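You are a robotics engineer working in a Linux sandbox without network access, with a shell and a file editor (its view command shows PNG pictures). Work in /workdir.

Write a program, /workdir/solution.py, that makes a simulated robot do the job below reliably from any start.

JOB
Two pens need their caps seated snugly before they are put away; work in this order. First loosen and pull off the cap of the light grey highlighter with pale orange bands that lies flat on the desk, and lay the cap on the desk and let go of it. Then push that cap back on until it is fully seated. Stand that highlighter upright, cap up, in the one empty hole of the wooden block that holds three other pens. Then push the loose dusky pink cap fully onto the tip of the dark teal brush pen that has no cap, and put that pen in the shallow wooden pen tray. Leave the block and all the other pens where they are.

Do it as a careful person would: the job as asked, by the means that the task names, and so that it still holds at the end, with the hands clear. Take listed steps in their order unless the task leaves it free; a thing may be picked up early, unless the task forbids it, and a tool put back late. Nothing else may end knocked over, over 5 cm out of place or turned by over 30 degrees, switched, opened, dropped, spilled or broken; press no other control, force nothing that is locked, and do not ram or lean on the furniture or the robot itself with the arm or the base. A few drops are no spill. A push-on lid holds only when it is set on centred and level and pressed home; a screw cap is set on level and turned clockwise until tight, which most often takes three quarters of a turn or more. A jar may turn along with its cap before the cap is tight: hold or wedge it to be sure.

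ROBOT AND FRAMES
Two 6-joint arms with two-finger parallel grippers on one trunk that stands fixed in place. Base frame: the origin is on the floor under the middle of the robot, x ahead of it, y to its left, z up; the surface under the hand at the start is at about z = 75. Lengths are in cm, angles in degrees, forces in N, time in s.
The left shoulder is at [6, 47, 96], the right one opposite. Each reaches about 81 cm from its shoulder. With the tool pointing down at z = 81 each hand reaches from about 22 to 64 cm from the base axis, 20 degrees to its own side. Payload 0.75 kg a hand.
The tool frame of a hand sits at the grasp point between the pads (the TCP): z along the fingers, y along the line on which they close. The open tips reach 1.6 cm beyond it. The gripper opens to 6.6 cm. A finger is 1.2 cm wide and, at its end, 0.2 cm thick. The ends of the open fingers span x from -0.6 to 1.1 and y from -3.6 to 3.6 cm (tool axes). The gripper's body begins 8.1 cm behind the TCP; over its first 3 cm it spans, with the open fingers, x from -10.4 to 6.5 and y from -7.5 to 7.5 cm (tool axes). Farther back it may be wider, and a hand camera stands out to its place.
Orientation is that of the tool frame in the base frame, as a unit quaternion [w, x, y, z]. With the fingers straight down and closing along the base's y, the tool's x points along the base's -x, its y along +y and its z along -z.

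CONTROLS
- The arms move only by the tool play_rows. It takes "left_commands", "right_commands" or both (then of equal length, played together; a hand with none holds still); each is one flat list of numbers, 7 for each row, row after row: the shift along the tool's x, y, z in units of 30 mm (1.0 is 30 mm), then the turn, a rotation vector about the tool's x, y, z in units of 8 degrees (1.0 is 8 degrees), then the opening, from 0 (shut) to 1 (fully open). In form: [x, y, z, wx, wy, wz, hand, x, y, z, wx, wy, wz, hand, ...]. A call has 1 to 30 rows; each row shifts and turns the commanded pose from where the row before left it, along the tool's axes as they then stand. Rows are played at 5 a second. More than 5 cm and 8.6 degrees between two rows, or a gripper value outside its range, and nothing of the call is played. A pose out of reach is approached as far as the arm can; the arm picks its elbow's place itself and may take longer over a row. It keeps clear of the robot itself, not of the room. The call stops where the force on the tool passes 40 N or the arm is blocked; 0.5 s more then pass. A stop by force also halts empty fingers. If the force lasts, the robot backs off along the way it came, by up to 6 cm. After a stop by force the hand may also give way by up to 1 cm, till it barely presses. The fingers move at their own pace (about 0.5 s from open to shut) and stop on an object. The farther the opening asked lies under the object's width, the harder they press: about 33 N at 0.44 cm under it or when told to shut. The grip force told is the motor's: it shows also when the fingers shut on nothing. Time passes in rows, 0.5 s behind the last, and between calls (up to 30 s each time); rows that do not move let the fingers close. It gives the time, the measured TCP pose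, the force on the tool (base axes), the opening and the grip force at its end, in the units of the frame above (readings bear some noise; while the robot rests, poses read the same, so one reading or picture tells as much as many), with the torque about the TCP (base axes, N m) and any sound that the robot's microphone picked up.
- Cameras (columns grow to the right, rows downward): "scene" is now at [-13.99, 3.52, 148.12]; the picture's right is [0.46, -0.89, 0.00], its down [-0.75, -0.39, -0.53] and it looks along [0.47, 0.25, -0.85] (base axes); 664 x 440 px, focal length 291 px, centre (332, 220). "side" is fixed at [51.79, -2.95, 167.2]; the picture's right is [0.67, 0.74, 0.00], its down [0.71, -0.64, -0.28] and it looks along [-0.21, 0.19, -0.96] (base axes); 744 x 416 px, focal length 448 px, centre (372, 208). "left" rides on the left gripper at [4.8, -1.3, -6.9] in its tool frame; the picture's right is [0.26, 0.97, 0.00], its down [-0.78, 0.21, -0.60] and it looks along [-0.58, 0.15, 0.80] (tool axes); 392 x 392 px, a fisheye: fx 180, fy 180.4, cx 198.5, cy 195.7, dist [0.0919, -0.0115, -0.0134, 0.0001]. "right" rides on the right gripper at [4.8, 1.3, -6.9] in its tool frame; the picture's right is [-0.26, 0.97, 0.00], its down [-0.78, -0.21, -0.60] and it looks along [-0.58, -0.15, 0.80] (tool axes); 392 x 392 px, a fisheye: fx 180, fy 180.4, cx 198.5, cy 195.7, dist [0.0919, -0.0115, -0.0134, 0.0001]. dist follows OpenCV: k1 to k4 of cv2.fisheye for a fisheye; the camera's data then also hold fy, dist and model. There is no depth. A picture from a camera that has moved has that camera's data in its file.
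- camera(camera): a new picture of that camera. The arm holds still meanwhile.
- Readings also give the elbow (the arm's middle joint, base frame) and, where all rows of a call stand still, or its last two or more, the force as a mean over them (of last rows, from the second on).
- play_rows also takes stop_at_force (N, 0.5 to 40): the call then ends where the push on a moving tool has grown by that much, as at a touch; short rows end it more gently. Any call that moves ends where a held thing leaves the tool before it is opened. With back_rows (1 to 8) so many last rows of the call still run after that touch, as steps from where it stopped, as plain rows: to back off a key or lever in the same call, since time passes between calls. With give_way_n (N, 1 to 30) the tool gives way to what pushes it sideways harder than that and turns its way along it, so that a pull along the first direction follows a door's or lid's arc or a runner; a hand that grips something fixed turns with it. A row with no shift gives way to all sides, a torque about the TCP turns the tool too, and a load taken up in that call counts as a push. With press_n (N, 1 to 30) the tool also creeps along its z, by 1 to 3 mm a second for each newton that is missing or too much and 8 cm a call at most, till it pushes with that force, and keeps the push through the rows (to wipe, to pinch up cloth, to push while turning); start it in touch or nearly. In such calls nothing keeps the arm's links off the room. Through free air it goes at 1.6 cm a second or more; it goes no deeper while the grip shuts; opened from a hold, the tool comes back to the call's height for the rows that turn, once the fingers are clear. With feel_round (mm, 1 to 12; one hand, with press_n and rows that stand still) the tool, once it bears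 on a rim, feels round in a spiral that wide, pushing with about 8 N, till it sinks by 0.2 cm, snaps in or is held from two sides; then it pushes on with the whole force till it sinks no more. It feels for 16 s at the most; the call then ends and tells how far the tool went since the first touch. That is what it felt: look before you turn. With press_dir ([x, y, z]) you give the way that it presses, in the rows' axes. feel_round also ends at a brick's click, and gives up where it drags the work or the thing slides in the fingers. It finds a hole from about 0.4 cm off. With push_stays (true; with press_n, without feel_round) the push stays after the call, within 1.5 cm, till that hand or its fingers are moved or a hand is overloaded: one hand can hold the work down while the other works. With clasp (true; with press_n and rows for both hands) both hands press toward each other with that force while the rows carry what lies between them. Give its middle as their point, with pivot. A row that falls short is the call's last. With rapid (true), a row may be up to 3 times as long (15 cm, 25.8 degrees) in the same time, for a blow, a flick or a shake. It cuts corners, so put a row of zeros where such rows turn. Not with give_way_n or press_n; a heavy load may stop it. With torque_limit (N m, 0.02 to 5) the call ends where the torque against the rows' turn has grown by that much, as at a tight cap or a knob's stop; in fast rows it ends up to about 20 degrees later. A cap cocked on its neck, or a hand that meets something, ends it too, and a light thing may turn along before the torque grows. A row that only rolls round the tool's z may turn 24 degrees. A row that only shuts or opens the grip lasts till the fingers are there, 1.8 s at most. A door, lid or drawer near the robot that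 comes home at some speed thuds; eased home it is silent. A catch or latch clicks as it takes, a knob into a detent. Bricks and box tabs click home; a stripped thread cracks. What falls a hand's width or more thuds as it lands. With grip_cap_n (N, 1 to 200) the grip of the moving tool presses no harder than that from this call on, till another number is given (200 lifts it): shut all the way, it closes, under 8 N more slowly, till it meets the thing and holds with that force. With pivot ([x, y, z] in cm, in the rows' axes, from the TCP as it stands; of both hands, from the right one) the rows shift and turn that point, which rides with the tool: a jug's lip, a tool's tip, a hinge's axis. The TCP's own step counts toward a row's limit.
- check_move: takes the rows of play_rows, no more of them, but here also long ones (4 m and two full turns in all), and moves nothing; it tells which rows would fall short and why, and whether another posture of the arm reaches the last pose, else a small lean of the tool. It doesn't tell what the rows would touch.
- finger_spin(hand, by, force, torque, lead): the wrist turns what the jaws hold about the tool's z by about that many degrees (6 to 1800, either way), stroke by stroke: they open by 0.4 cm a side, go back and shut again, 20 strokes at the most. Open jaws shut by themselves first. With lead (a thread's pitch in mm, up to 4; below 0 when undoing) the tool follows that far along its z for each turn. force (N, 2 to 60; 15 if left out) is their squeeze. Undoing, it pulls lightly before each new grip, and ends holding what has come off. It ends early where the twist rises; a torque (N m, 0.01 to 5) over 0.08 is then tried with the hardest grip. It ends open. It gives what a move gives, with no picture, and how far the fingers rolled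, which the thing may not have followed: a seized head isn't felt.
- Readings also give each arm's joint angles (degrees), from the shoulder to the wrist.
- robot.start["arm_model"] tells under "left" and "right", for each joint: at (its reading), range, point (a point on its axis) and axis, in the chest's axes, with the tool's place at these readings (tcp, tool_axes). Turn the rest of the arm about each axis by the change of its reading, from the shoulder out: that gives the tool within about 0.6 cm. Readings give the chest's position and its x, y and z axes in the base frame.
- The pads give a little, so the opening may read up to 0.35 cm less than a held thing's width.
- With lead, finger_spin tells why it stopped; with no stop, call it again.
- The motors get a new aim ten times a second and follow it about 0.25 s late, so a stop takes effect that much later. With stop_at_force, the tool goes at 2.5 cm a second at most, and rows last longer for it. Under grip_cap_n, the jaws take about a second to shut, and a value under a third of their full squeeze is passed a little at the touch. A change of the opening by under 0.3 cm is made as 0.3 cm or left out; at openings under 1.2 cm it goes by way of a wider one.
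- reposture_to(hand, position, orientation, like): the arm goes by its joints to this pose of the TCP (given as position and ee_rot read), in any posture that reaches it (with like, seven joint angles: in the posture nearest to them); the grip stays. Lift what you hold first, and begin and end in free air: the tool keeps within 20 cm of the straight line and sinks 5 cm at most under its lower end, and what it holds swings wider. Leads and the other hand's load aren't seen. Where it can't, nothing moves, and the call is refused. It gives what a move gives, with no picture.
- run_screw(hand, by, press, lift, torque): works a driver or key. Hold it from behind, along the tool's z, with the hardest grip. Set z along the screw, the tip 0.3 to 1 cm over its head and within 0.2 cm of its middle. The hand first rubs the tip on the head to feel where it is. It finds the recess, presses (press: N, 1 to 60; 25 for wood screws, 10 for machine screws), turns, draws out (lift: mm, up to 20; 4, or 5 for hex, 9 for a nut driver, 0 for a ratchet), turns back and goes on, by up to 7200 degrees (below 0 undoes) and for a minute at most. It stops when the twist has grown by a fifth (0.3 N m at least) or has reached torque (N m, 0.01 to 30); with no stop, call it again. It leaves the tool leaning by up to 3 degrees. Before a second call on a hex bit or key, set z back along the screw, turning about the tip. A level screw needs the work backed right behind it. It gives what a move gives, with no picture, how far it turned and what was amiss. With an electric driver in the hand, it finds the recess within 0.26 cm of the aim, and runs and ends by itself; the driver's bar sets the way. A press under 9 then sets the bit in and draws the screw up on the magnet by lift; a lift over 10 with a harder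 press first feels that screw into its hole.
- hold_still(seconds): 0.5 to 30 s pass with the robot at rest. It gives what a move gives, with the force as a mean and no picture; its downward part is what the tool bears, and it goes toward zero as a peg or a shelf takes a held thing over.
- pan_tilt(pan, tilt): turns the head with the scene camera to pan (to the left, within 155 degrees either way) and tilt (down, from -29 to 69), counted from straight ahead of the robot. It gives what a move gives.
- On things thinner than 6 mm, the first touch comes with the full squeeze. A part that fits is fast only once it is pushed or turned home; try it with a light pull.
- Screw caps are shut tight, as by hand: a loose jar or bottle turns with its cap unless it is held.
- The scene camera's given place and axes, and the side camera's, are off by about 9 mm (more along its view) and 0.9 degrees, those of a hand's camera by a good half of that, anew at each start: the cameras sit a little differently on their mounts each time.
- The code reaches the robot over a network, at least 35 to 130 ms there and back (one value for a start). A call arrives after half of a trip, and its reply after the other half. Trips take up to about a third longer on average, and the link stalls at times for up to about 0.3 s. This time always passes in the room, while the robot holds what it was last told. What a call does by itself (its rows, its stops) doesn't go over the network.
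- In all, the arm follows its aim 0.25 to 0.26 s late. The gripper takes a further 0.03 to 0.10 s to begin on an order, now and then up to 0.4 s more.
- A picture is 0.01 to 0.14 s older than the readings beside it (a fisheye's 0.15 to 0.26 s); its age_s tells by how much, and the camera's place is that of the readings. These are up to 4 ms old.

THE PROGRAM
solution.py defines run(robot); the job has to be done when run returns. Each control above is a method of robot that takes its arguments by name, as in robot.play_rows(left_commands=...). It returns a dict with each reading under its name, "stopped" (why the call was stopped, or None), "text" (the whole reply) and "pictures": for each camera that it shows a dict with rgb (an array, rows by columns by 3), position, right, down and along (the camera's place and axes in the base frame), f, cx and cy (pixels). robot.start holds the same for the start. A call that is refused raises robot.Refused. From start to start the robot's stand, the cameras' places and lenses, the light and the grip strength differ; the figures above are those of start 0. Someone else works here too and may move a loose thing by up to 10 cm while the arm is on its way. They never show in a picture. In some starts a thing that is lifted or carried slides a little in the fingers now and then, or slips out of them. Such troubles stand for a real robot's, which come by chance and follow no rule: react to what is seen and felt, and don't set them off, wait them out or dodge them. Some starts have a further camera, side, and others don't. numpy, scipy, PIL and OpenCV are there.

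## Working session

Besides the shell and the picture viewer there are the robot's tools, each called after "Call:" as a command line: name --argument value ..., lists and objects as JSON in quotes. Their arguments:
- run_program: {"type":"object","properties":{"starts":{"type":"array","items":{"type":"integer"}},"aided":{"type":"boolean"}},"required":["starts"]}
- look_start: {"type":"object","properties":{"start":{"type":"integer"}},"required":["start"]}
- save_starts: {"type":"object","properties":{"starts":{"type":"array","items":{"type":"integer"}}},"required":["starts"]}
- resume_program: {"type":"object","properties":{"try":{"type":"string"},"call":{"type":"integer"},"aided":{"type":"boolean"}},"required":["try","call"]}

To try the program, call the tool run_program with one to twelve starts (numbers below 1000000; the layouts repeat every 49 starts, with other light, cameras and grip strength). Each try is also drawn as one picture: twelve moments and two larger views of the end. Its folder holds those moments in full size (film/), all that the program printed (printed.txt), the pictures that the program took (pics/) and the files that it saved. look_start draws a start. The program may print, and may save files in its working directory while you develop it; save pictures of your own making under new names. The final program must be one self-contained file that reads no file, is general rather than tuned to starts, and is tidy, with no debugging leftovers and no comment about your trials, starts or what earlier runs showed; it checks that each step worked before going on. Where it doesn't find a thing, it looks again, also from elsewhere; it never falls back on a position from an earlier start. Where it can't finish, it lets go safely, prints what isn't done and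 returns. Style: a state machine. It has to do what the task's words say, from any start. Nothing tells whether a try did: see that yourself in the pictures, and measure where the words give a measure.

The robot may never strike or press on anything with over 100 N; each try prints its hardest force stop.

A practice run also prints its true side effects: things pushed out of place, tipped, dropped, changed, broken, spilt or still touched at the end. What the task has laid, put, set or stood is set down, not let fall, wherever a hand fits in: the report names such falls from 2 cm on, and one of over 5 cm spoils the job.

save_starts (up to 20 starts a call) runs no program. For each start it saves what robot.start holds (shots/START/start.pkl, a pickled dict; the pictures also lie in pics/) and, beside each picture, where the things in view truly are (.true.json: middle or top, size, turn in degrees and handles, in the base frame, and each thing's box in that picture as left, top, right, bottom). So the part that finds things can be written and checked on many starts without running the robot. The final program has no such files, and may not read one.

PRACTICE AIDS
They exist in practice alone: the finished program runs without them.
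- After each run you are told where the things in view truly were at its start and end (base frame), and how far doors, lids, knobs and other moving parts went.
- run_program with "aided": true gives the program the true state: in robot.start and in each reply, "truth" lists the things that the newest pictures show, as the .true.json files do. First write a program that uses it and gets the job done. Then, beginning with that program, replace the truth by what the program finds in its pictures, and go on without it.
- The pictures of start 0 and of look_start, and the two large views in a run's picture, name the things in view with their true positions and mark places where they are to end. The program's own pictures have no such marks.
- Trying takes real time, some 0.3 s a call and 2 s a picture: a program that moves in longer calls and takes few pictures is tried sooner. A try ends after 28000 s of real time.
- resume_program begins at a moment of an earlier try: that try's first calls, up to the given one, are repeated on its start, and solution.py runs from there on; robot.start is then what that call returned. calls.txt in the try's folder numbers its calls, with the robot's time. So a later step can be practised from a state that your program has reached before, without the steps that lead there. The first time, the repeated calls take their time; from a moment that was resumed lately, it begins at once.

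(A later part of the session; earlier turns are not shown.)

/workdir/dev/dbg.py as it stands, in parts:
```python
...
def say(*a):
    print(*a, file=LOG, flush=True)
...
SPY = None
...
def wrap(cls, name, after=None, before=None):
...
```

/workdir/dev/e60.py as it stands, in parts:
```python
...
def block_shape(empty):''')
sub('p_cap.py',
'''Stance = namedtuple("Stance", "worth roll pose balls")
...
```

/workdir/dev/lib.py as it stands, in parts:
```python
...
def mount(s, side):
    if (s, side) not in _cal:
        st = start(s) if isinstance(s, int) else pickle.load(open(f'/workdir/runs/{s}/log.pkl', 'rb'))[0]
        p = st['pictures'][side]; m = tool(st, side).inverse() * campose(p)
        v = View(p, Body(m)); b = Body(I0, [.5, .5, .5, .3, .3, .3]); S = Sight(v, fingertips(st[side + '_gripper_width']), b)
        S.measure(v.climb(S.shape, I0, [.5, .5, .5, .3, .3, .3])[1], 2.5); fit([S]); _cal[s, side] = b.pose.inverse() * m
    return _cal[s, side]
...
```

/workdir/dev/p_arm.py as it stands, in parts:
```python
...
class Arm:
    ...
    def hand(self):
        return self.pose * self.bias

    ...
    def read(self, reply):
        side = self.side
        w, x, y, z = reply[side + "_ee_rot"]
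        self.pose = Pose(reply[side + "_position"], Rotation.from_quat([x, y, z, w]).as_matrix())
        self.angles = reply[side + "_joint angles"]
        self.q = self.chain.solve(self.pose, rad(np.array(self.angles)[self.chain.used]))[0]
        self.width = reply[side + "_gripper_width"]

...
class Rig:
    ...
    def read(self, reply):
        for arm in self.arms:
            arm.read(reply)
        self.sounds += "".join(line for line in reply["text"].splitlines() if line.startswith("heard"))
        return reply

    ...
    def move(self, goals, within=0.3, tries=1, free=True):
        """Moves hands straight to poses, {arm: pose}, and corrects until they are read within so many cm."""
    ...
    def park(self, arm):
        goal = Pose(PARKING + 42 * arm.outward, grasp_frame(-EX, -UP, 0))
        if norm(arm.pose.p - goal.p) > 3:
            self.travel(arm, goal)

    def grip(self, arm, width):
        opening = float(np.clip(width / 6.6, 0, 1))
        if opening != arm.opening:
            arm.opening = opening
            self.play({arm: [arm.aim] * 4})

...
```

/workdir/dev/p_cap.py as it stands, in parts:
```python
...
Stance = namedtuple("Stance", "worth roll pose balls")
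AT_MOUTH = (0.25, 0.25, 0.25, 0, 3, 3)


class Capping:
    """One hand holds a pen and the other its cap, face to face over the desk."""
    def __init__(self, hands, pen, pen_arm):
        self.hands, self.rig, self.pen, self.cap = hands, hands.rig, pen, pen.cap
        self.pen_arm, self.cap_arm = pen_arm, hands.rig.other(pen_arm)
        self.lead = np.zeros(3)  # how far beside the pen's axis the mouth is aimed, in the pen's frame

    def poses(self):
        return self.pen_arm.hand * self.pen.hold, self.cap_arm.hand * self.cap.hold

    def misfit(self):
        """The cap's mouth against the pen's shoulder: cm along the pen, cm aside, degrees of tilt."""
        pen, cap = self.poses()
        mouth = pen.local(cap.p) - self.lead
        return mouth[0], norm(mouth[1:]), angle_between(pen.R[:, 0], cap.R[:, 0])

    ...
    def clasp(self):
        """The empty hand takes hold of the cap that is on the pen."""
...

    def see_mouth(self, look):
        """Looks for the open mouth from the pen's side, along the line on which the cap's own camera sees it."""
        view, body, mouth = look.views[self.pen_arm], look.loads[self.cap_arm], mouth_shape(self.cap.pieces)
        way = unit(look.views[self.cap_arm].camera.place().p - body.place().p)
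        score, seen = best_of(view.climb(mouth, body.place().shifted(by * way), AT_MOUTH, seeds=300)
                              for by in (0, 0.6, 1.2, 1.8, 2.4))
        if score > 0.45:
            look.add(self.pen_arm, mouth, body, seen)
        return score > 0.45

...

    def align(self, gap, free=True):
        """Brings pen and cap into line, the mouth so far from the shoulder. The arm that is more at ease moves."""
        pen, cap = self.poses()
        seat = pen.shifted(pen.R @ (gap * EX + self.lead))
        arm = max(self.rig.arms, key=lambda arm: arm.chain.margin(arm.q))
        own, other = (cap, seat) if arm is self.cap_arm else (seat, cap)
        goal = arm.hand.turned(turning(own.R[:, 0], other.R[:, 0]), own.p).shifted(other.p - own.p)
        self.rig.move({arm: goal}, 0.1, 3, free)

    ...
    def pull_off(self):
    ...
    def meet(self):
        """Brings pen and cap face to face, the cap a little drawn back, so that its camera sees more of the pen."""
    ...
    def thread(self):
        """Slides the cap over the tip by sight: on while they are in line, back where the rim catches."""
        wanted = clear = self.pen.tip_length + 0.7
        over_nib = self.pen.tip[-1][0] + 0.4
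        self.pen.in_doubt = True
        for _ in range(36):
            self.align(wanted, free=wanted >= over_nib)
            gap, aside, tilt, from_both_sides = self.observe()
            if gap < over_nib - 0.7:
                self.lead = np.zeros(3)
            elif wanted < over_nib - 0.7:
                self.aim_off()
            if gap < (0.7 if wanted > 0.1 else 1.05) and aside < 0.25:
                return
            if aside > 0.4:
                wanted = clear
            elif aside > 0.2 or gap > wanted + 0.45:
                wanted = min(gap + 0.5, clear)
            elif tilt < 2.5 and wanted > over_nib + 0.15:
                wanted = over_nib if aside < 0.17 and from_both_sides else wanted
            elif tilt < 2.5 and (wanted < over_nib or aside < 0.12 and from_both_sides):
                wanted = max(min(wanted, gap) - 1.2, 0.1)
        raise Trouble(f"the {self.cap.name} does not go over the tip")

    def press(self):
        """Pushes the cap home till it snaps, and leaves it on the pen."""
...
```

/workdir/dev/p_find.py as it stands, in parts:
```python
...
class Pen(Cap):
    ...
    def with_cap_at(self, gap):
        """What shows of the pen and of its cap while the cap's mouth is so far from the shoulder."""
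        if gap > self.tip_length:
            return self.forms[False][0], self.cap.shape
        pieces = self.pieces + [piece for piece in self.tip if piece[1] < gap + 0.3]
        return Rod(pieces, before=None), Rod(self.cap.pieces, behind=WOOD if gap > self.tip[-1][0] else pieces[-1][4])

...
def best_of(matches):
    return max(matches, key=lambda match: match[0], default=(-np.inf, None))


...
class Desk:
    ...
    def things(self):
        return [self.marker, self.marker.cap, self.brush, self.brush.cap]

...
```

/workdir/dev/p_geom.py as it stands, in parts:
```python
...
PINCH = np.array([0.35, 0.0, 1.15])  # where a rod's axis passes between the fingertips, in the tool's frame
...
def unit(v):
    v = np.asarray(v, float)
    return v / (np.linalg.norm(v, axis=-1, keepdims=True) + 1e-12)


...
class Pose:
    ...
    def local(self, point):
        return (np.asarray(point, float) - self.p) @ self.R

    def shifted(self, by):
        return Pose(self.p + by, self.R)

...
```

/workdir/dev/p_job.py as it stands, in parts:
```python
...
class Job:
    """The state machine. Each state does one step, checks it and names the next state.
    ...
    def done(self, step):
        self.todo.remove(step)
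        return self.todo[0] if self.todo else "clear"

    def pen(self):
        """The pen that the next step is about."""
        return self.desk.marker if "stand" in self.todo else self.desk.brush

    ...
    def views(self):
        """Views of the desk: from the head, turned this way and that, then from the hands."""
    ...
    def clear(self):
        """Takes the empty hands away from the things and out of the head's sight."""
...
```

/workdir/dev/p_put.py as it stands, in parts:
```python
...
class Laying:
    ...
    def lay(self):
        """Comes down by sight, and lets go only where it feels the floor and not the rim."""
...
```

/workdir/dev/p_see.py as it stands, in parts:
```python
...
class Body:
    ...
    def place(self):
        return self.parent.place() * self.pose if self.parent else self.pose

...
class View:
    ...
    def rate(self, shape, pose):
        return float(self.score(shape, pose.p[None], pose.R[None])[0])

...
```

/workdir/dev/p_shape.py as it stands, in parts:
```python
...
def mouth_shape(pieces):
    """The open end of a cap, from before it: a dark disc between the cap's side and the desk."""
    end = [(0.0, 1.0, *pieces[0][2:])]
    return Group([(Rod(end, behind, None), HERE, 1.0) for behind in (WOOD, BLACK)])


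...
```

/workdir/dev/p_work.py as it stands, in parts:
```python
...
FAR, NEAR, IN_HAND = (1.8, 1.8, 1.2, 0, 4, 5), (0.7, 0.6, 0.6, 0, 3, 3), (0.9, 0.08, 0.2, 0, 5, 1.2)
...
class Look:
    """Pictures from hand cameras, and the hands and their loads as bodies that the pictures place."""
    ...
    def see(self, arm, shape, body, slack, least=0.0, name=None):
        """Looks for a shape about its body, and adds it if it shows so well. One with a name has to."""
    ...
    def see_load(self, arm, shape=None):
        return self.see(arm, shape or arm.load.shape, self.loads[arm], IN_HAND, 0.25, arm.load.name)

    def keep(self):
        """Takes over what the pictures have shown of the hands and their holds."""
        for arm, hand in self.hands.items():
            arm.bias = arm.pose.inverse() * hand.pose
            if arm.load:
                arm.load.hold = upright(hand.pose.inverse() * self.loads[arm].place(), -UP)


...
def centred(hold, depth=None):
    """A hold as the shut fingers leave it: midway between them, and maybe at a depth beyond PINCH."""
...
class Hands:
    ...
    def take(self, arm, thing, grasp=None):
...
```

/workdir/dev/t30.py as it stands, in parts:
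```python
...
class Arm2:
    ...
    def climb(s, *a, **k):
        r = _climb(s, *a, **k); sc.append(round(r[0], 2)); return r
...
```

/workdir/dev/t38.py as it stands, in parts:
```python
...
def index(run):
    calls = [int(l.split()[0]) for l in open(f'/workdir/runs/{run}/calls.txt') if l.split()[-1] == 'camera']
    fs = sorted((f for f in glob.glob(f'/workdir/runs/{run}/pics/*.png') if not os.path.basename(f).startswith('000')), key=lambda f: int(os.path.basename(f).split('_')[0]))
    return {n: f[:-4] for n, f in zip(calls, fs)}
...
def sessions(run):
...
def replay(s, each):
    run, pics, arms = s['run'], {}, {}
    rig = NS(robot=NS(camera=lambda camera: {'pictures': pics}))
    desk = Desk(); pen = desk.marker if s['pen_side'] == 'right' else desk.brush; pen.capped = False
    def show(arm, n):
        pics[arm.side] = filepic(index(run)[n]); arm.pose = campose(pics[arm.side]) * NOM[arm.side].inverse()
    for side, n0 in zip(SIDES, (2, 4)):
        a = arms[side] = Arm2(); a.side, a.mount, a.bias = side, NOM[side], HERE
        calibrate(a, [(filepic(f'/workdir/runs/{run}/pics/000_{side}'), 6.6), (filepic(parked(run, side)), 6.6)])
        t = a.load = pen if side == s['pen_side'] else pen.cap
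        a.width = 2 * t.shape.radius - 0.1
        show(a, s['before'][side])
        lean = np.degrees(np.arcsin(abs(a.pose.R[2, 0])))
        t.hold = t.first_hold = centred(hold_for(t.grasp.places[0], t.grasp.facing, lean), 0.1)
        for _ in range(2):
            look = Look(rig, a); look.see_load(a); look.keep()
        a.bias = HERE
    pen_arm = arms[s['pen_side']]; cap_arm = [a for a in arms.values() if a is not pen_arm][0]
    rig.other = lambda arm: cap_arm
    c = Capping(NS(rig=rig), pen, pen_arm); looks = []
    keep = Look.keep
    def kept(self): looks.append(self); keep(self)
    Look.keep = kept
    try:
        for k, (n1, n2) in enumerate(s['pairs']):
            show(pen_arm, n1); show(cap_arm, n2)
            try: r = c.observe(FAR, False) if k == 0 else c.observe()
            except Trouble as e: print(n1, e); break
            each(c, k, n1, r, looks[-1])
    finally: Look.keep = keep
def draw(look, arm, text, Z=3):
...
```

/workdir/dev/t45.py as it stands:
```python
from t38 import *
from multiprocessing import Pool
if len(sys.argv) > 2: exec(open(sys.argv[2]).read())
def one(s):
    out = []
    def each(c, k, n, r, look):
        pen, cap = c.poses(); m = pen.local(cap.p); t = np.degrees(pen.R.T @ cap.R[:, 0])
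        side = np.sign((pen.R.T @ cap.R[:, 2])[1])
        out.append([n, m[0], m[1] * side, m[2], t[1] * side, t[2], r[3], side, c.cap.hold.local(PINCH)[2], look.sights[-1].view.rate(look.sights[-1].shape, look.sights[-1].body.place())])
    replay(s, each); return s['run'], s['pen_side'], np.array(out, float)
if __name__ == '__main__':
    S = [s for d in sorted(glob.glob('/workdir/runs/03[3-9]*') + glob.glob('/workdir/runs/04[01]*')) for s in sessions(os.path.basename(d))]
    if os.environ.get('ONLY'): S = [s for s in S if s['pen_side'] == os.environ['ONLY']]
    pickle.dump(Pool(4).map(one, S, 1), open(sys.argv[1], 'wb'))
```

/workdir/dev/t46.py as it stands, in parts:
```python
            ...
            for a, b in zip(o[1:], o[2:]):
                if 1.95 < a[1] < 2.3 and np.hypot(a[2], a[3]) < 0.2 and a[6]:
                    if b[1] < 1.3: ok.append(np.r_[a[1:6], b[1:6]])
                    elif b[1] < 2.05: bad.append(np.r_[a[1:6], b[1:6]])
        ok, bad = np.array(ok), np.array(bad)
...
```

```bash
cd /workdir/dev; python - <<'EOF'
s = open('p_cap.py').read()
a, b = s.index('    def see_mouth('), s.index('    def align(')
s = s[:a] + '''    def look(self, slack):
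        """Each camera looks at what its hand holds, and the cap's also at the pen. Gives what shows of the cap, too."""
        pen_arm, cap_arm = self.pen_arm, self.cap_arm
        look, (pen, cap) = Look(self.rig, pen_arm, cap_arm), self.pen.with_cap_at(self.misfit()[0])
        look.see_load(pen_arm, pen)
        look.see_load(cap_arm, cap)
        look.see(cap_arm, pen, look.loads[pen_arm], slack, 0.25, self.pen.name)
        return look, cap

    def gauge(self):
        """Finds a cap that sits deep in its fingers, by seeking its mouth along its own camera's line of sight."""
        look, cap, mouth = self.look(NEAR)[0], self.cap, mouth_shape(self.cap.pieces)
        look.keep()
        thought, way = self.poses()[1], unit(self.cap_arm.mount.p - cap.hold.p)
        ray = self.cap_arm.hand.R @ way
        score, seen = best_of(look.views[self.pen_arm].climb(mouth, thought.shifted(by * ray), AT_MOUTH, seeds=300)
                              for by in (0, 0.6, 1.2, 1.8, 2.4))
        deeper = (seen.p - thought.p) @ ray - DEPTH_DOUBT
        if score > 0.45 and deeper > 0:
            cap.hold, cap.first_hold = cap.hold.shifted(deeper * way), cap.first_hold.shifted(deeper * way)

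    def observe(self, slack=NEAR, close=True):
        """Both cameras look at both things. Gives the misfit, and whether both cameras saw it."""
        look, cap = self.look(slack)
        from_both_sides = close and look.see(self.pen_arm, cap, look.loads[self.cap_arm], slack, 0.3)
        look.keep()
        return *self.misfit(), from_both_sides

''' + s[b:]
s = s.replace('''AT_MOUTH = (0.25, 0.25, 0.25, 0, 3, 3)
''', '''AT_MOUTH = (0.25, 0.25, 0.25, 0, 3, 3)
DEPTH_DOUBT = 0.6  # cm by which one camera alone may misjudge a pen's distance
''')
s = s.replace('''        self.pen.in_doubt = True
        for _ in range(36):
            self.align(wanted, free=wanted >= over_nib)
''', '''        self.pen.in_doubt, from_both_sides = True, False
        for _ in range(36):
            self.align(wanted, free=wanted >= over_nib)
            if wanted == clear and not from_both_sides:
                self.gauge()
''')
open('p_cap.py', 'w').write(s)
s = open('t38.py').read()
s = s.replace('''            try: r = c.observe(FAR, False) if k == 0 else c.observe()
''', '''            try:
                if k and not r[3] and r[0] > pen.tip_length and hasattr(c, 'gauge'): c.gauge()
                r = c.observe(FAR, False) if k == 0 else c.observe()
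''')
open('t38.py', 'w').write(s)
EOF
awk 'length>120' p_*.py; export OMP_NUM_THREADS=1
for r in 041_start12321 036_start2003 039_start1234 033_start43 041_start204060 041_start9973; do echo $r; timeout 100 python - $r <<'EOF'
import sys; from t38 import *
s = sessions(sys.argv[1])[0]; s['pairs'] = s['pairs'][:5]
replay(s, lambda c, k, n, r, look: k and print(' ', n, np.array(r), [round(S.view.rate(S.shape, S.body.place()), 2) for S in look.sights], round(c.cap.hold.local(PINCH)[2], 2)))
EOF
done
```

```text
041_start12321
  198 [2.41 0.28 6.05 0.  ] [0.78, 0.54, 0.66] -1.26
  201 [2.61 1.48 4.1  0.  ] [0.78, 0.41, 0.66] -1.87
  204 [2.68 1.97 2.77 0.  ] [0.78, 0.4, 0.67] -2.03
  207 [2.68 2.05 2.03 0.  ] [0.78, 0.41, 0.67] -2.03
036_start2003
  100 [3.18 1.47 2.87 1.  ] [0.81, 0.62, 0.64, 0.27] -1.24
  105 [3.   1.08 0.3  0.  ] [0.81, 0.61, 0.62] -1.1
  110 [2.63 1.59 2.45 0.  ] [0.81, 0.61, 0.63] -1.66
  115 [2.97 2.28 0.09 1.  ] [0.81, 0.55, 0.64, 0.19] -1.8
039_start1234
  103 [2.52 0.11 5.   0.  ] [0.72, 0.51, 0.48] -0.71
  108 [2.72 0.83 3.63 0.  ] [0.72, 0.48, 0.49] -1.24
  111 [3.21 0.99 1.76 0.  ] [0.71, 0.34, 0.51] -1.39
  114 [2.93 1.23 0.85 0.  ] [0.71, 0.43, 0.5] -1.39
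033_start43
  106 [3.54 2.27 2.01 1.  ] [0.71, 0.57, 0.61, 0.33] -2.26
  111 [3.93 3.01 1.07 1.  ] [0.71, 0.57, 0.61, 0.32] -2.22
  115 [3.83 2.8  1.72 1.  ] [0.71, 0.57, 0.61, 0.31] -2.23
  119 [2.96 2.86 2.38 1.  ] [0.71, 0.57, 0.61, 0.31] -2.23
041_start204060
  104 [3.35 1.04 1.66 1.  ] [0.7, 0.45, 0.54, 0.3] -0.73
  109 [2.91 0.1  1.42 1.  ] [0.71, 0.48, 0.53, 0.31] -0.67
  114 [2.03 0.07 0.95 1.  ] [0.71, 0.42, 0.51, 0.35] -0.67
  118 [0.65 0.05 3.21 1.  ] [0.7, 0.59, 0.51, 0.49] -0.69
041_start9973
  99 [3.19 0.82 1.76 1.  ] [0.8, 0.5, 0.64, 0.25] -0.42
  104 [2.96 0.11 0.27 1.  ] [0.74, 0.51, 0.64, 0.22] -0.37
  107 [3.49 0.96 3.43 1.  ] [0.72, 0.52, 0.64, 0.26] -0.38
  110 [2.87 0.11 0.32 1.  ] [0.78, 0.59, 0.63, 0.28] -0.33
```

```bash
cd /workdir/dev; python - <<'EOF'
s = open('p_cap.py').read()
a, b = s.index('    def gauge('), s.index('    def align(')
s = s[:a] + '''    def gauge(self):
        """Finds a cap that sits deep in its fingers, by seeking its mouth along its own camera's line of sight."""
        look, cap = self.look(NEAR)[0], self.cap
        look.keep()
        thought, way = self.poses()[1], unit(self.cap_arm.mount.p - cap.hold.p)
        view, ray = look.views[self.pen_arm], self.cap_arm.hand.R @ way
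        score, seen = best_of(view.climb(self.mouth, thought.shifted(by * ray), AT_MOUTH, seeds=300)
                              for by in (0, 0.6, 1.2, 1.8, 2.4))
        deeper = (seen.p - thought.p) @ ray - DEPTH_DOUBT
        if score > 0.45 and deeper > 0:
            cap.hold, cap.first_hold = cap.hold.shifted(deeper * way), cap.first_hold.shifted(deeper * way)

    def observe(self, slack=NEAR, close=True):
        """Both cameras look at both things. Gives the misfit, and whether both cameras saw it."""
        look, cap = self.look(slack)
        arm, body = self.pen_arm, look.loads[self.cap_arm]
        mouth_shows = close and self.misfit()[0] > self.pen.tip[-1][0] and look.see(arm, self.mouth, body, slack, 0.45)
        side_shows = close and look.see(arm, cap, body, AT_MOUTH if mouth_shows else slack, 0.3)
        look.keep()
        return *self.misfit(), mouth_shows or side_shows

''' + s[b:]
s = s.replace('''        self.lead = np.zeros(3)  #''', '''        self.mouth = mouth_shape(self.cap.pieces)
        self.lead = np.zeros(3)  #''')
open('p_cap.py', 'w').write(s)
EOF
awk 'length>120' p_*.py; export OMP_NUM_THREADS=1
for r in 041_start12321 036_start2003 039_start1234 033_start43 041_start204060 041_start9973; do echo $r; timeout 100 python - $r <<'EOF'
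import sys; from t38 import *
s = sessions(sys.argv[1])[0]; s['pairs'] = s['pairs'][:5]; ims = []
def each(c, k, n, r, look):
    if k: print(' ', n, np.array(r), [round(S.view.rate(S.shape, S.body.place()), 2) for S in look.sights], round(c.cap.hold.local(PINCH)[2], 2))
    if k == 3:
        import t38; im = np.vstack([draw(look, a, sys.argv[1][9:], 3)[:330] for a in (c.pen_arm, c.cap_arm)]); cv2.imwrite(f'/tmp/o_{sys.argv[1]}.png', im)
replay(s, each)
EOF
done; python -c "
import cv2, glob, numpy as np
cv2.imwrite('/workdir/m.png', np.hstack([cv2.imread(f)[:, 20:280] for f in sorted(glob.glob('/tmp/o_0*.png'))]))"
```

```text
041_start12321
  198 [2.47 1.18 3.88 1.  ] [0.78, 0.57, 0.67, 0.4] -1.51
  201 [2.9  1.98 0.95 1.  ] [0.78, 0.58, 0.67, 0.4] -1.47
  204 [2.96 2.42 1.78 1.  ] [0.78, 0.58, 0.69, 0.39] -1.48
  207 [2.91 2.46 2.91 1.  ] [0.78, 0.57, 0.69, 0.38] -1.48
036_start2003
  100 [3.17 1.48 2.54 1.  ] [0.81, 0.62, 0.64, 0.48, 0.27] -1.24
  105 [3.01 1.78 3.32 1.  ] [0.81, 0.62, 0.62, 0.49] -1.18
  110 [2.79 2.1  5.7  1.  ] [0.81, 0.65, 0.63, 0.51] -1.17
  115 [3.14 2.25 4.57 1.  ] [0.81, 0.63, 0.64, 0.53, 0.28] -1.14
039_start1234
  103 [2.52 0.1  5.11 1.  ] [0.72, 0.51, 0.48, 0.01] -0.71
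  108 [2.94 1.26 0.9  1.  ] [0.72, 0.52, 0.51, 0.26] -0.83
  111 [3.15 1.61 5.06 1.  ] [0.71, 0.51, 0.52, 0.34] -0.91
  114 [3.07 1.77 6.97 1.  ] [0.71, 0.51, 0.52, 0.35] -0.84
033_start43
  106 [3.53 2.27 1.66 1.  ] [0.71, 0.57, 0.61, 0.66, 0.33] -2.26
  111 [3.9  3.01 0.95 1.  ] [0.71, 0.57, 0.61, 0.55, 0.33] -2.23
  115 [3.81 2.79 2.02 1.  ] [0.71, 0.57, 0.61, 0.57, 0.31] -2.23
  119 [2.94 2.86 2.35 1.  ] [0.72, 0.57, 0.61, 0.71, 0.31] -2.23
041_start204060
  104 [3.26 1.03 1.48 1.  ] [0.7, 0.45, 0.54, 0.44, 0.32] -0.75
  109 [2.78 0.07 0.97 1.  ] [0.71, 0.48, 0.53, 0.47, 0.33] -0.7
  114 [1.87 0.06 0.39 1.  ] [0.71, 0.5, 0.51, 0.54, 0.34] -0.69
  118 [0.64 0.05 2.94 1.  ] [0.7, 0.58, 0.52, 0.5] -0.68
041_start9973
  99 [3.21 0.8  0.97 1.  ] [0.8, 0.54, 0.64, 0.52, 0.23] -0.38
  104 [2.76 0.11 1.01 1.  ] [0.74, 0.51, 0.64, 0.33, 0.24] -0.42
  107 [3.33 0.95 3.45 1.  ] [0.72, 0.51, 0.64, 0.39, 0.25] -0.39
  110 [2.73 0.1  0.65 1.  ] [0.78, 0.49, 0.64, 0.42, 0.23] -0.43
```

View /workdir/m.png

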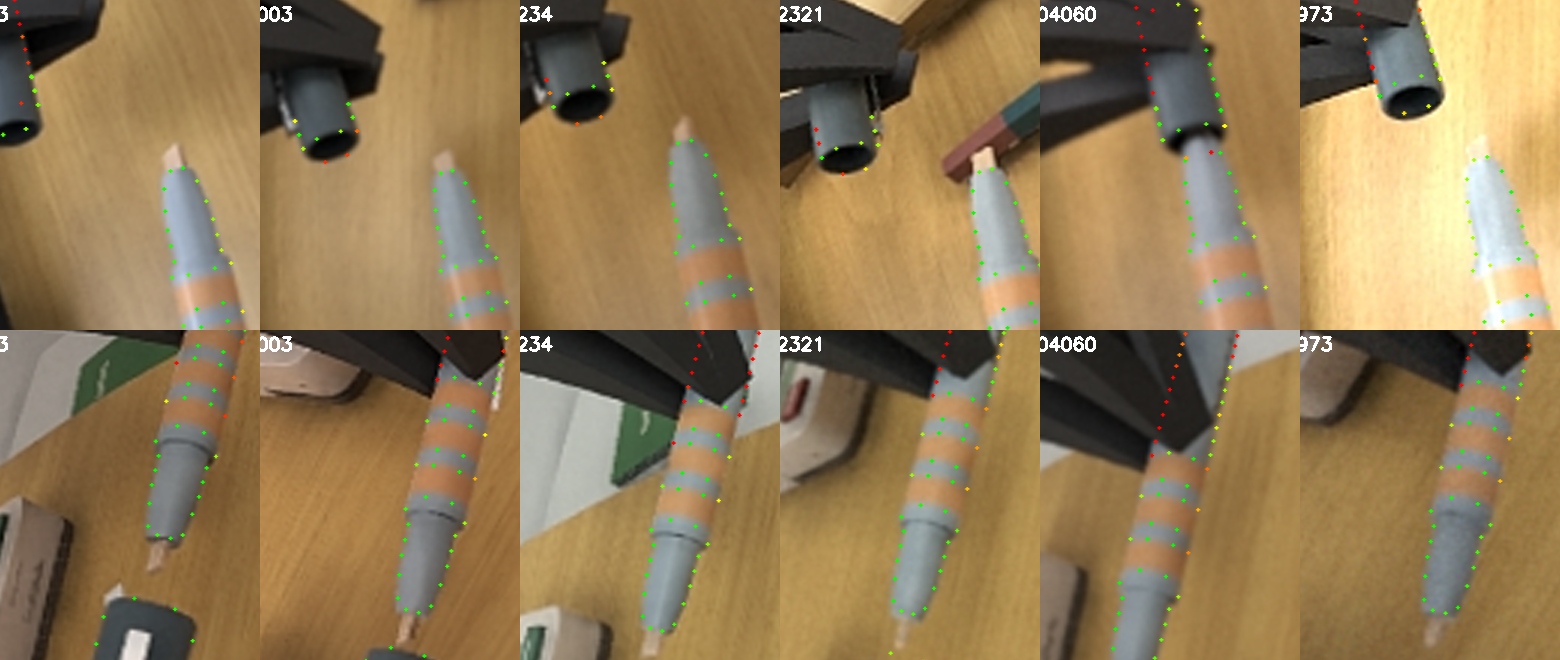

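```bash
cd /workdir/dev; python - <<'EOF'
s = open('p_cap.py').read()
a, b = s.index('    def observe('), s.index('    def align(')
s = s[:a] + '''    def observe(self, slack=NEAR, close=True):
        """Both cameras look at both things. Gives the misfit, and whether both cameras saw it."""
        look, cap = self.look(slack)
        arm, body = self.pen_arm, look.loads[self.cap_arm]
        if close:
            at_mouth = self.misfit()[0] > self.pen.tip[-1][0] and look.see(arm, self.mouth, body, slack, 0.45)
            look.see(arm, cap, body, AT_MOUTH if at_mouth else slack, 0.3)
        look.keep()
        return *self.misfit(), close and max(look.views[arm].rate(part, body.place()) for part in (cap, self.mouth)) > 0.25

''' + s[b:]
s = s.replace('''        return *self.misfit(), close and max(look.views[arm].rate(part, body.place()) for part in (cap, self.mouth)) > 0.25
''', '''        shows = max(look.views[arm].rate(shape, body.place()) for shape in (cap, self.mouth))
        return *self.misfit(), close and shows > 0.25
''').replace("over_nib = self.pen.tip[-1][0] + 0.4", "over_nib = self.pen.tip[-1][0] + 0.3")
open('p_cap.py', 'w').write(s)
s = open('t45.py').read()
s = s.replace("look.sights[-1].view.rate(look.sights[-1].shape, look.sights[-1].body.place())", "max(look.views[c.pen_arm].rate(sh, look.loads[c.cap_arm].place()) for sh in (c.mouth, c.cap.shape))").replace("Pool(4)", "Pool(2)")
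s = s.replace("    if os.environ.get('ONLY')", "    S = [s for k, s in enumerate(S) if s['pen_side'] == 'right' or k % 3 == 0]\n    if os.environ.get('ONLY')")
open('t45.py', 'w').write(s)
s = open('t46.py').read()
s = s.replace("1.95 < a[1] < 2.3", "1.8 < a[1] < 2.3").replace("elif b[1] < 2.05", "elif b[1] < a[1] - 0.1")
open('t46.py', 'w').write(s)
EOF
awk 'length>120' p_*.py; export OMP_NUM_THREADS=1; python t45.py new.pkl | tail -5; python t46.py new.pkl
```

```text
175 the highlighter does not show where it should be
right 96 side signs 1.0 both 0.9276729559748428 rate pct [0.349 0.425 0.542 0.712]
 gap -0.5 0.35 182 mean [ 0.069  0.014  0.007 -0.913 -0.569] sd [0.063 0.029 0.029 1.176 0.904]
 gap 0.35 1.3 104 mean [ 0.78   0.05   0.018 -0.931 -0.183] sd [0.143 0.307 0.054 1.378 1.139]
  ok 84 mean [ 1.986  0.013  0.011 -0.679  0.136  0.803  0.007  0.019 -0.851 -0.15 ] 
        sd [0.088 0.054 0.054 0.933 0.569 0.124 0.047 0.05  1.29  0.822]
  caught 32 mean [ 2.045  0.047  0.046 -0.765 -0.137  1.805  0.085  0.089 -0.209 -0.079] 
        sd [0.116 0.067 0.059 1.256 0.635 0.085 0.119 0.09  1.327 0.561]
left 29 side signs 1.0 both 0.975 rate pct [0.574 0.6   0.721 0.833]
 gap -0.5 0.35 33 mean [ 0.015 -0.006 -0.013  0.216  0.005] sd [0.202 0.025 0.03  0.453 0.818]
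 gap 0.35 1.3 23 mean [ 0.616 -0.013 -0.005 -0.067  0.119] sd [0.157 0.047 0.05  0.429 0.479]
```

```bash
cd /workdir/dev; cat build.sh sm.sh; grep -n "Capping\|observe" dbg.py | head; sed -n '/    def stand(self)/,$p' p_job.py | head -120; python - <<'EOF'
import pickle
a = {(r, o[0, 0]): len(o) for r, s, o in pickle.load(open('base.pkl', 'rb')) if len(o)}
print([(r, len(o), a.get((r, o[0, 0]))) for r, s, o in pickle.load(open('new.pkl', 'rb')) if len(o) and a.get((r, o[0, 0])) != len(o)])
EOF
```

```text
#!/bin/bash
cd /workdir/dev
P="p_geom.py p_arm.py p_see.py p_shape.py p_find.py p_work.py p_cap.py p_put.py p_job.py"
if [ "$1" = final ]; then cat $P > ../solution.py; else (cat $P; echo "DEV_TRIES = ${1:-1}"; cat dbg.py $2) > ../solution.py; fi
python -m py_compile ../solution.py && wc -l ../solution.py
#!/bin/bash
cd /workdir/runs; for d in $(ls -d $1*); do echo "#### $d"; grep -E "^==|TROUBLE|stands|inside|!!|Trace|Error${2:+|$2}" $d/log.txt | cut -c1-170 | awk '/^==/{printf "%s@%s ", $2, $4; n=1; next} /heard: (pop|snap).\]/{printf "%s ", substr($NF,1,4); n=1; next} {if(n)print ""; n=0; print}'; echo; done
83:wrap(Capping, 'plan', lambda s, r: say('  meeting', fp(r[0]), 'ups', r[0].R[:, 2], r[1].R[:, 2]))
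87:wrap(Capping, 'observe', _obs)
94:wrap(Standing, 'observe', _hole)
97:wrap(Laying, 'observe', lambda s, look, far: say('  TRAY', SPY.n, far, fp(s.tray), round(look.sights[0].view.rate(s.desk.tray.shape, s.tray), 2)))
    def stand(self):
        arm, standing = self.right, Standing(self.hands, self.right)
        if arm.load:
            self.rig.park(self.left)
            self.hands.lay(arm, (arm, STANDING_GRASP))
        self.hands.take(arm, self.desk.marker, STANDING_GRASP)
        standing.watch()
        standing.insert()
        standing.let_go()
        self.done("stand")
        return "clear"

    def cap_brush(self):
        self.seat_cap(self.desk.brush, self.left)
        return self.done("cap_brush")

    def put_in_tray(self):
        self.rig.park(self.right)
        self.hands.take(self.left, self.desk.brush)
        Laying(self.hands, self.left).lay()
        self.done("put_in_tray")
        return "clear"

    def review(self):
        """Checks that the survey has shown the whole brush pen in the tray."""
        pen = self.desk.brush
        if not inside(pen.balls(pen.pose)[:, :3], self.desk.tray.pose, TRAY_HALF + [2.0, 0]).all():
            self.todo.insert(0, "put_in_tray")
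            raise Trouble("the brush pen does not lie in the tray")
        return self.done("review")

    def inspect(self):
        """Looks from close by whether the highlighter stands in the block."""
        standing = Standing(self.hands, self.right)
        standing.watch()
        if not standing.stands():
            self.desk.marker.last_place = None
            if "stand" not in self.todo:
                self.todo.insert(0, "stand")
            raise Trouble("the highlighter does not stand in the block")
        self.done(self.todo[0])
        return "clear"

    def clear(self):
        """Takes the empty hands away from the things and out of the head's sight."""
        self.rig.boxes = self.desk.boxes(filled=True)
        for arm in self.rig.arms:
            self.rig.park(arm)
        if not self.todo:
            return None
        at_hole = self.todo[0] == "inspect" or self.todo[0] == "stand" and self.desk.marker_at_hole()
        return "inspect" if at_hole else "survey"

    def recover(self):
        """Parts what the hands hold from whatever it is in, and lays it on the desk."""
        rig, hands = self.rig, self.hands
        rig.read(self.robot.hold_still(seconds=0.5))
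        rig.boxes = self.desk.boxes(filled=True)
        for arm in rig.arms:
            if arm.emptied and self.is_capping(arm):
                Capping(hands, arm.load, arm).hand_over()
            elif arm.emptied:
                hands.lose(arm)
        for arm in rig.arms:
            if not arm.load:
                rig.withdraw(arm)
            elif self.is_capping(arm):
                Capping(hands, arm.load, arm).draw_apart()
            elif arm.load is self.desk.marker:
                Standing(hands, arm).lift_out()
        for arm in sorted(rig.arms, key=lambda arm: bool(arm.load)):
            if arm.load:
                hands.lay(arm)
            rig.park(arm)
        return "clear"

    def give_up(self):
        """Lets go of what is still held, on the desk, and tells what is left."""
        with suppress(*self.troubles):
            self.recover()
        for arm in self.rig.arms:
            with suppress(*self.troubles):
                if arm.load:
                    self.hands.lay_here(arm)
                self.rig.park(arm)
        print("Not done:", "; ".join(self.STEPS[step] for step in self.todo) or "take the hands away")


def run(robot):
    Job(robot).run()
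[]
```

```bash
cd /workdir/dev; sed -n 80,88p dbg.py; cat > x_stress.py <<'EOF'

CYCLES = [0, 1.2, 0, 1.8, 0]
_recap = Job.recap
def stress(self):
    marker = self.desk.marker
    if CYCLES[0] and not self.failures[len(self.todo)]:
        say('!! deep', CYCLES[0])
        self.hands.take(self.right, marker)
        c = Capping(self.hands, marker, self.right); grip = self.rig.grip
        def deep(arm, width):
            if width == 0 and arm is self.left:
                self.rig.move({arm: arm.hand.shifted(-CYCLES[0] * c.poses()[1].R[:, 2])}, 0.12, 2)
            grip(arm, width)
        self.rig.grip = deep
        try: c.clasp()
        finally: self.rig.grip = grip
        c.pull_off()
        marker.cap.hold = marker.cap.first_hold = centred(marker.cap.hold, 0.1)
        c.meet(); c.thread(); c.press(); state = self.done('recap')
    else:
        state = _recap(self)
    CYCLES.pop(0)
    if not CYCLES: 
        CYCLES.append(0); Job.recap = _recap
        return state
    self.failures.clear()
    self.todo[:0] = ['recap'] if CYCLES[0] else ['uncap', 'lay_cap', 'recap']
    if not CYCLES[0]:
        self.rig.park(self.left); self.hands.lay(self.right, (self.right, marker.grasp)); return 'clear'
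    return 'recap'
Job.recap = stress
wrap(Capping, 'thread', lambda s, r: say('!! threaded', SPY.n))
wrap(Capping, 'aim_off', lambda s, r: say('  LEAD', SPY.n, s.lead))
wrap(Capping, 'gauge', lambda s, r: say('  GAUGE', SPY.n, round(s.cap.hold.local(PINCH)[2], 2)))
EOF
./build.sh 6 x_stress.py
```

```text
wrap(Desk, 'find', lambda s, r, t, v, near=None: say('  find', t.name, r, r and fp(slid(t.pose, t.shape.centre[0])), r and round(v.rate(t.shape, t.pose), 2), tru(t)))
wrap(Desk, 'find_block', lambda s, r, v: say('  block', s.block.known and (fp(s.block.pose), s.hole, round(v.rate(s.block.shape, s.block.pose), 2))))
wrap(Desk, 'find_tray', lambda s, r, v: say('  tray', s.tray.known and (s.lane, fp(s.tray.pose), round(v.rate(s.tray.shape, s.tray.pose), 2))))
wrap(Capping, 'plan', lambda s, r: say('  meeting', fp(r[0]), 'ups', r[0].R[:, 2], r[1].R[:, 2]))
def _obs(s, r, *a, **k):
    T = [SPY.truth.get(TRUE[t.name]) for t in (s.pen, s.cap)]
    say('  MISFIT', np.array(r), 'true gap', T[0] and T[1] and round(norm(np.subtract(T[0]['centre'], T[1]['centre'])) + s.pen.forms[False][0].centre[0] - s.cap.shape.centre[0], 2))
wrap(Capping, 'observe', _obs)
wrap(Standing, 'plan', lambda s, r, *a, **k: say('  behind', s.behind))
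2179 ../solution.py
```

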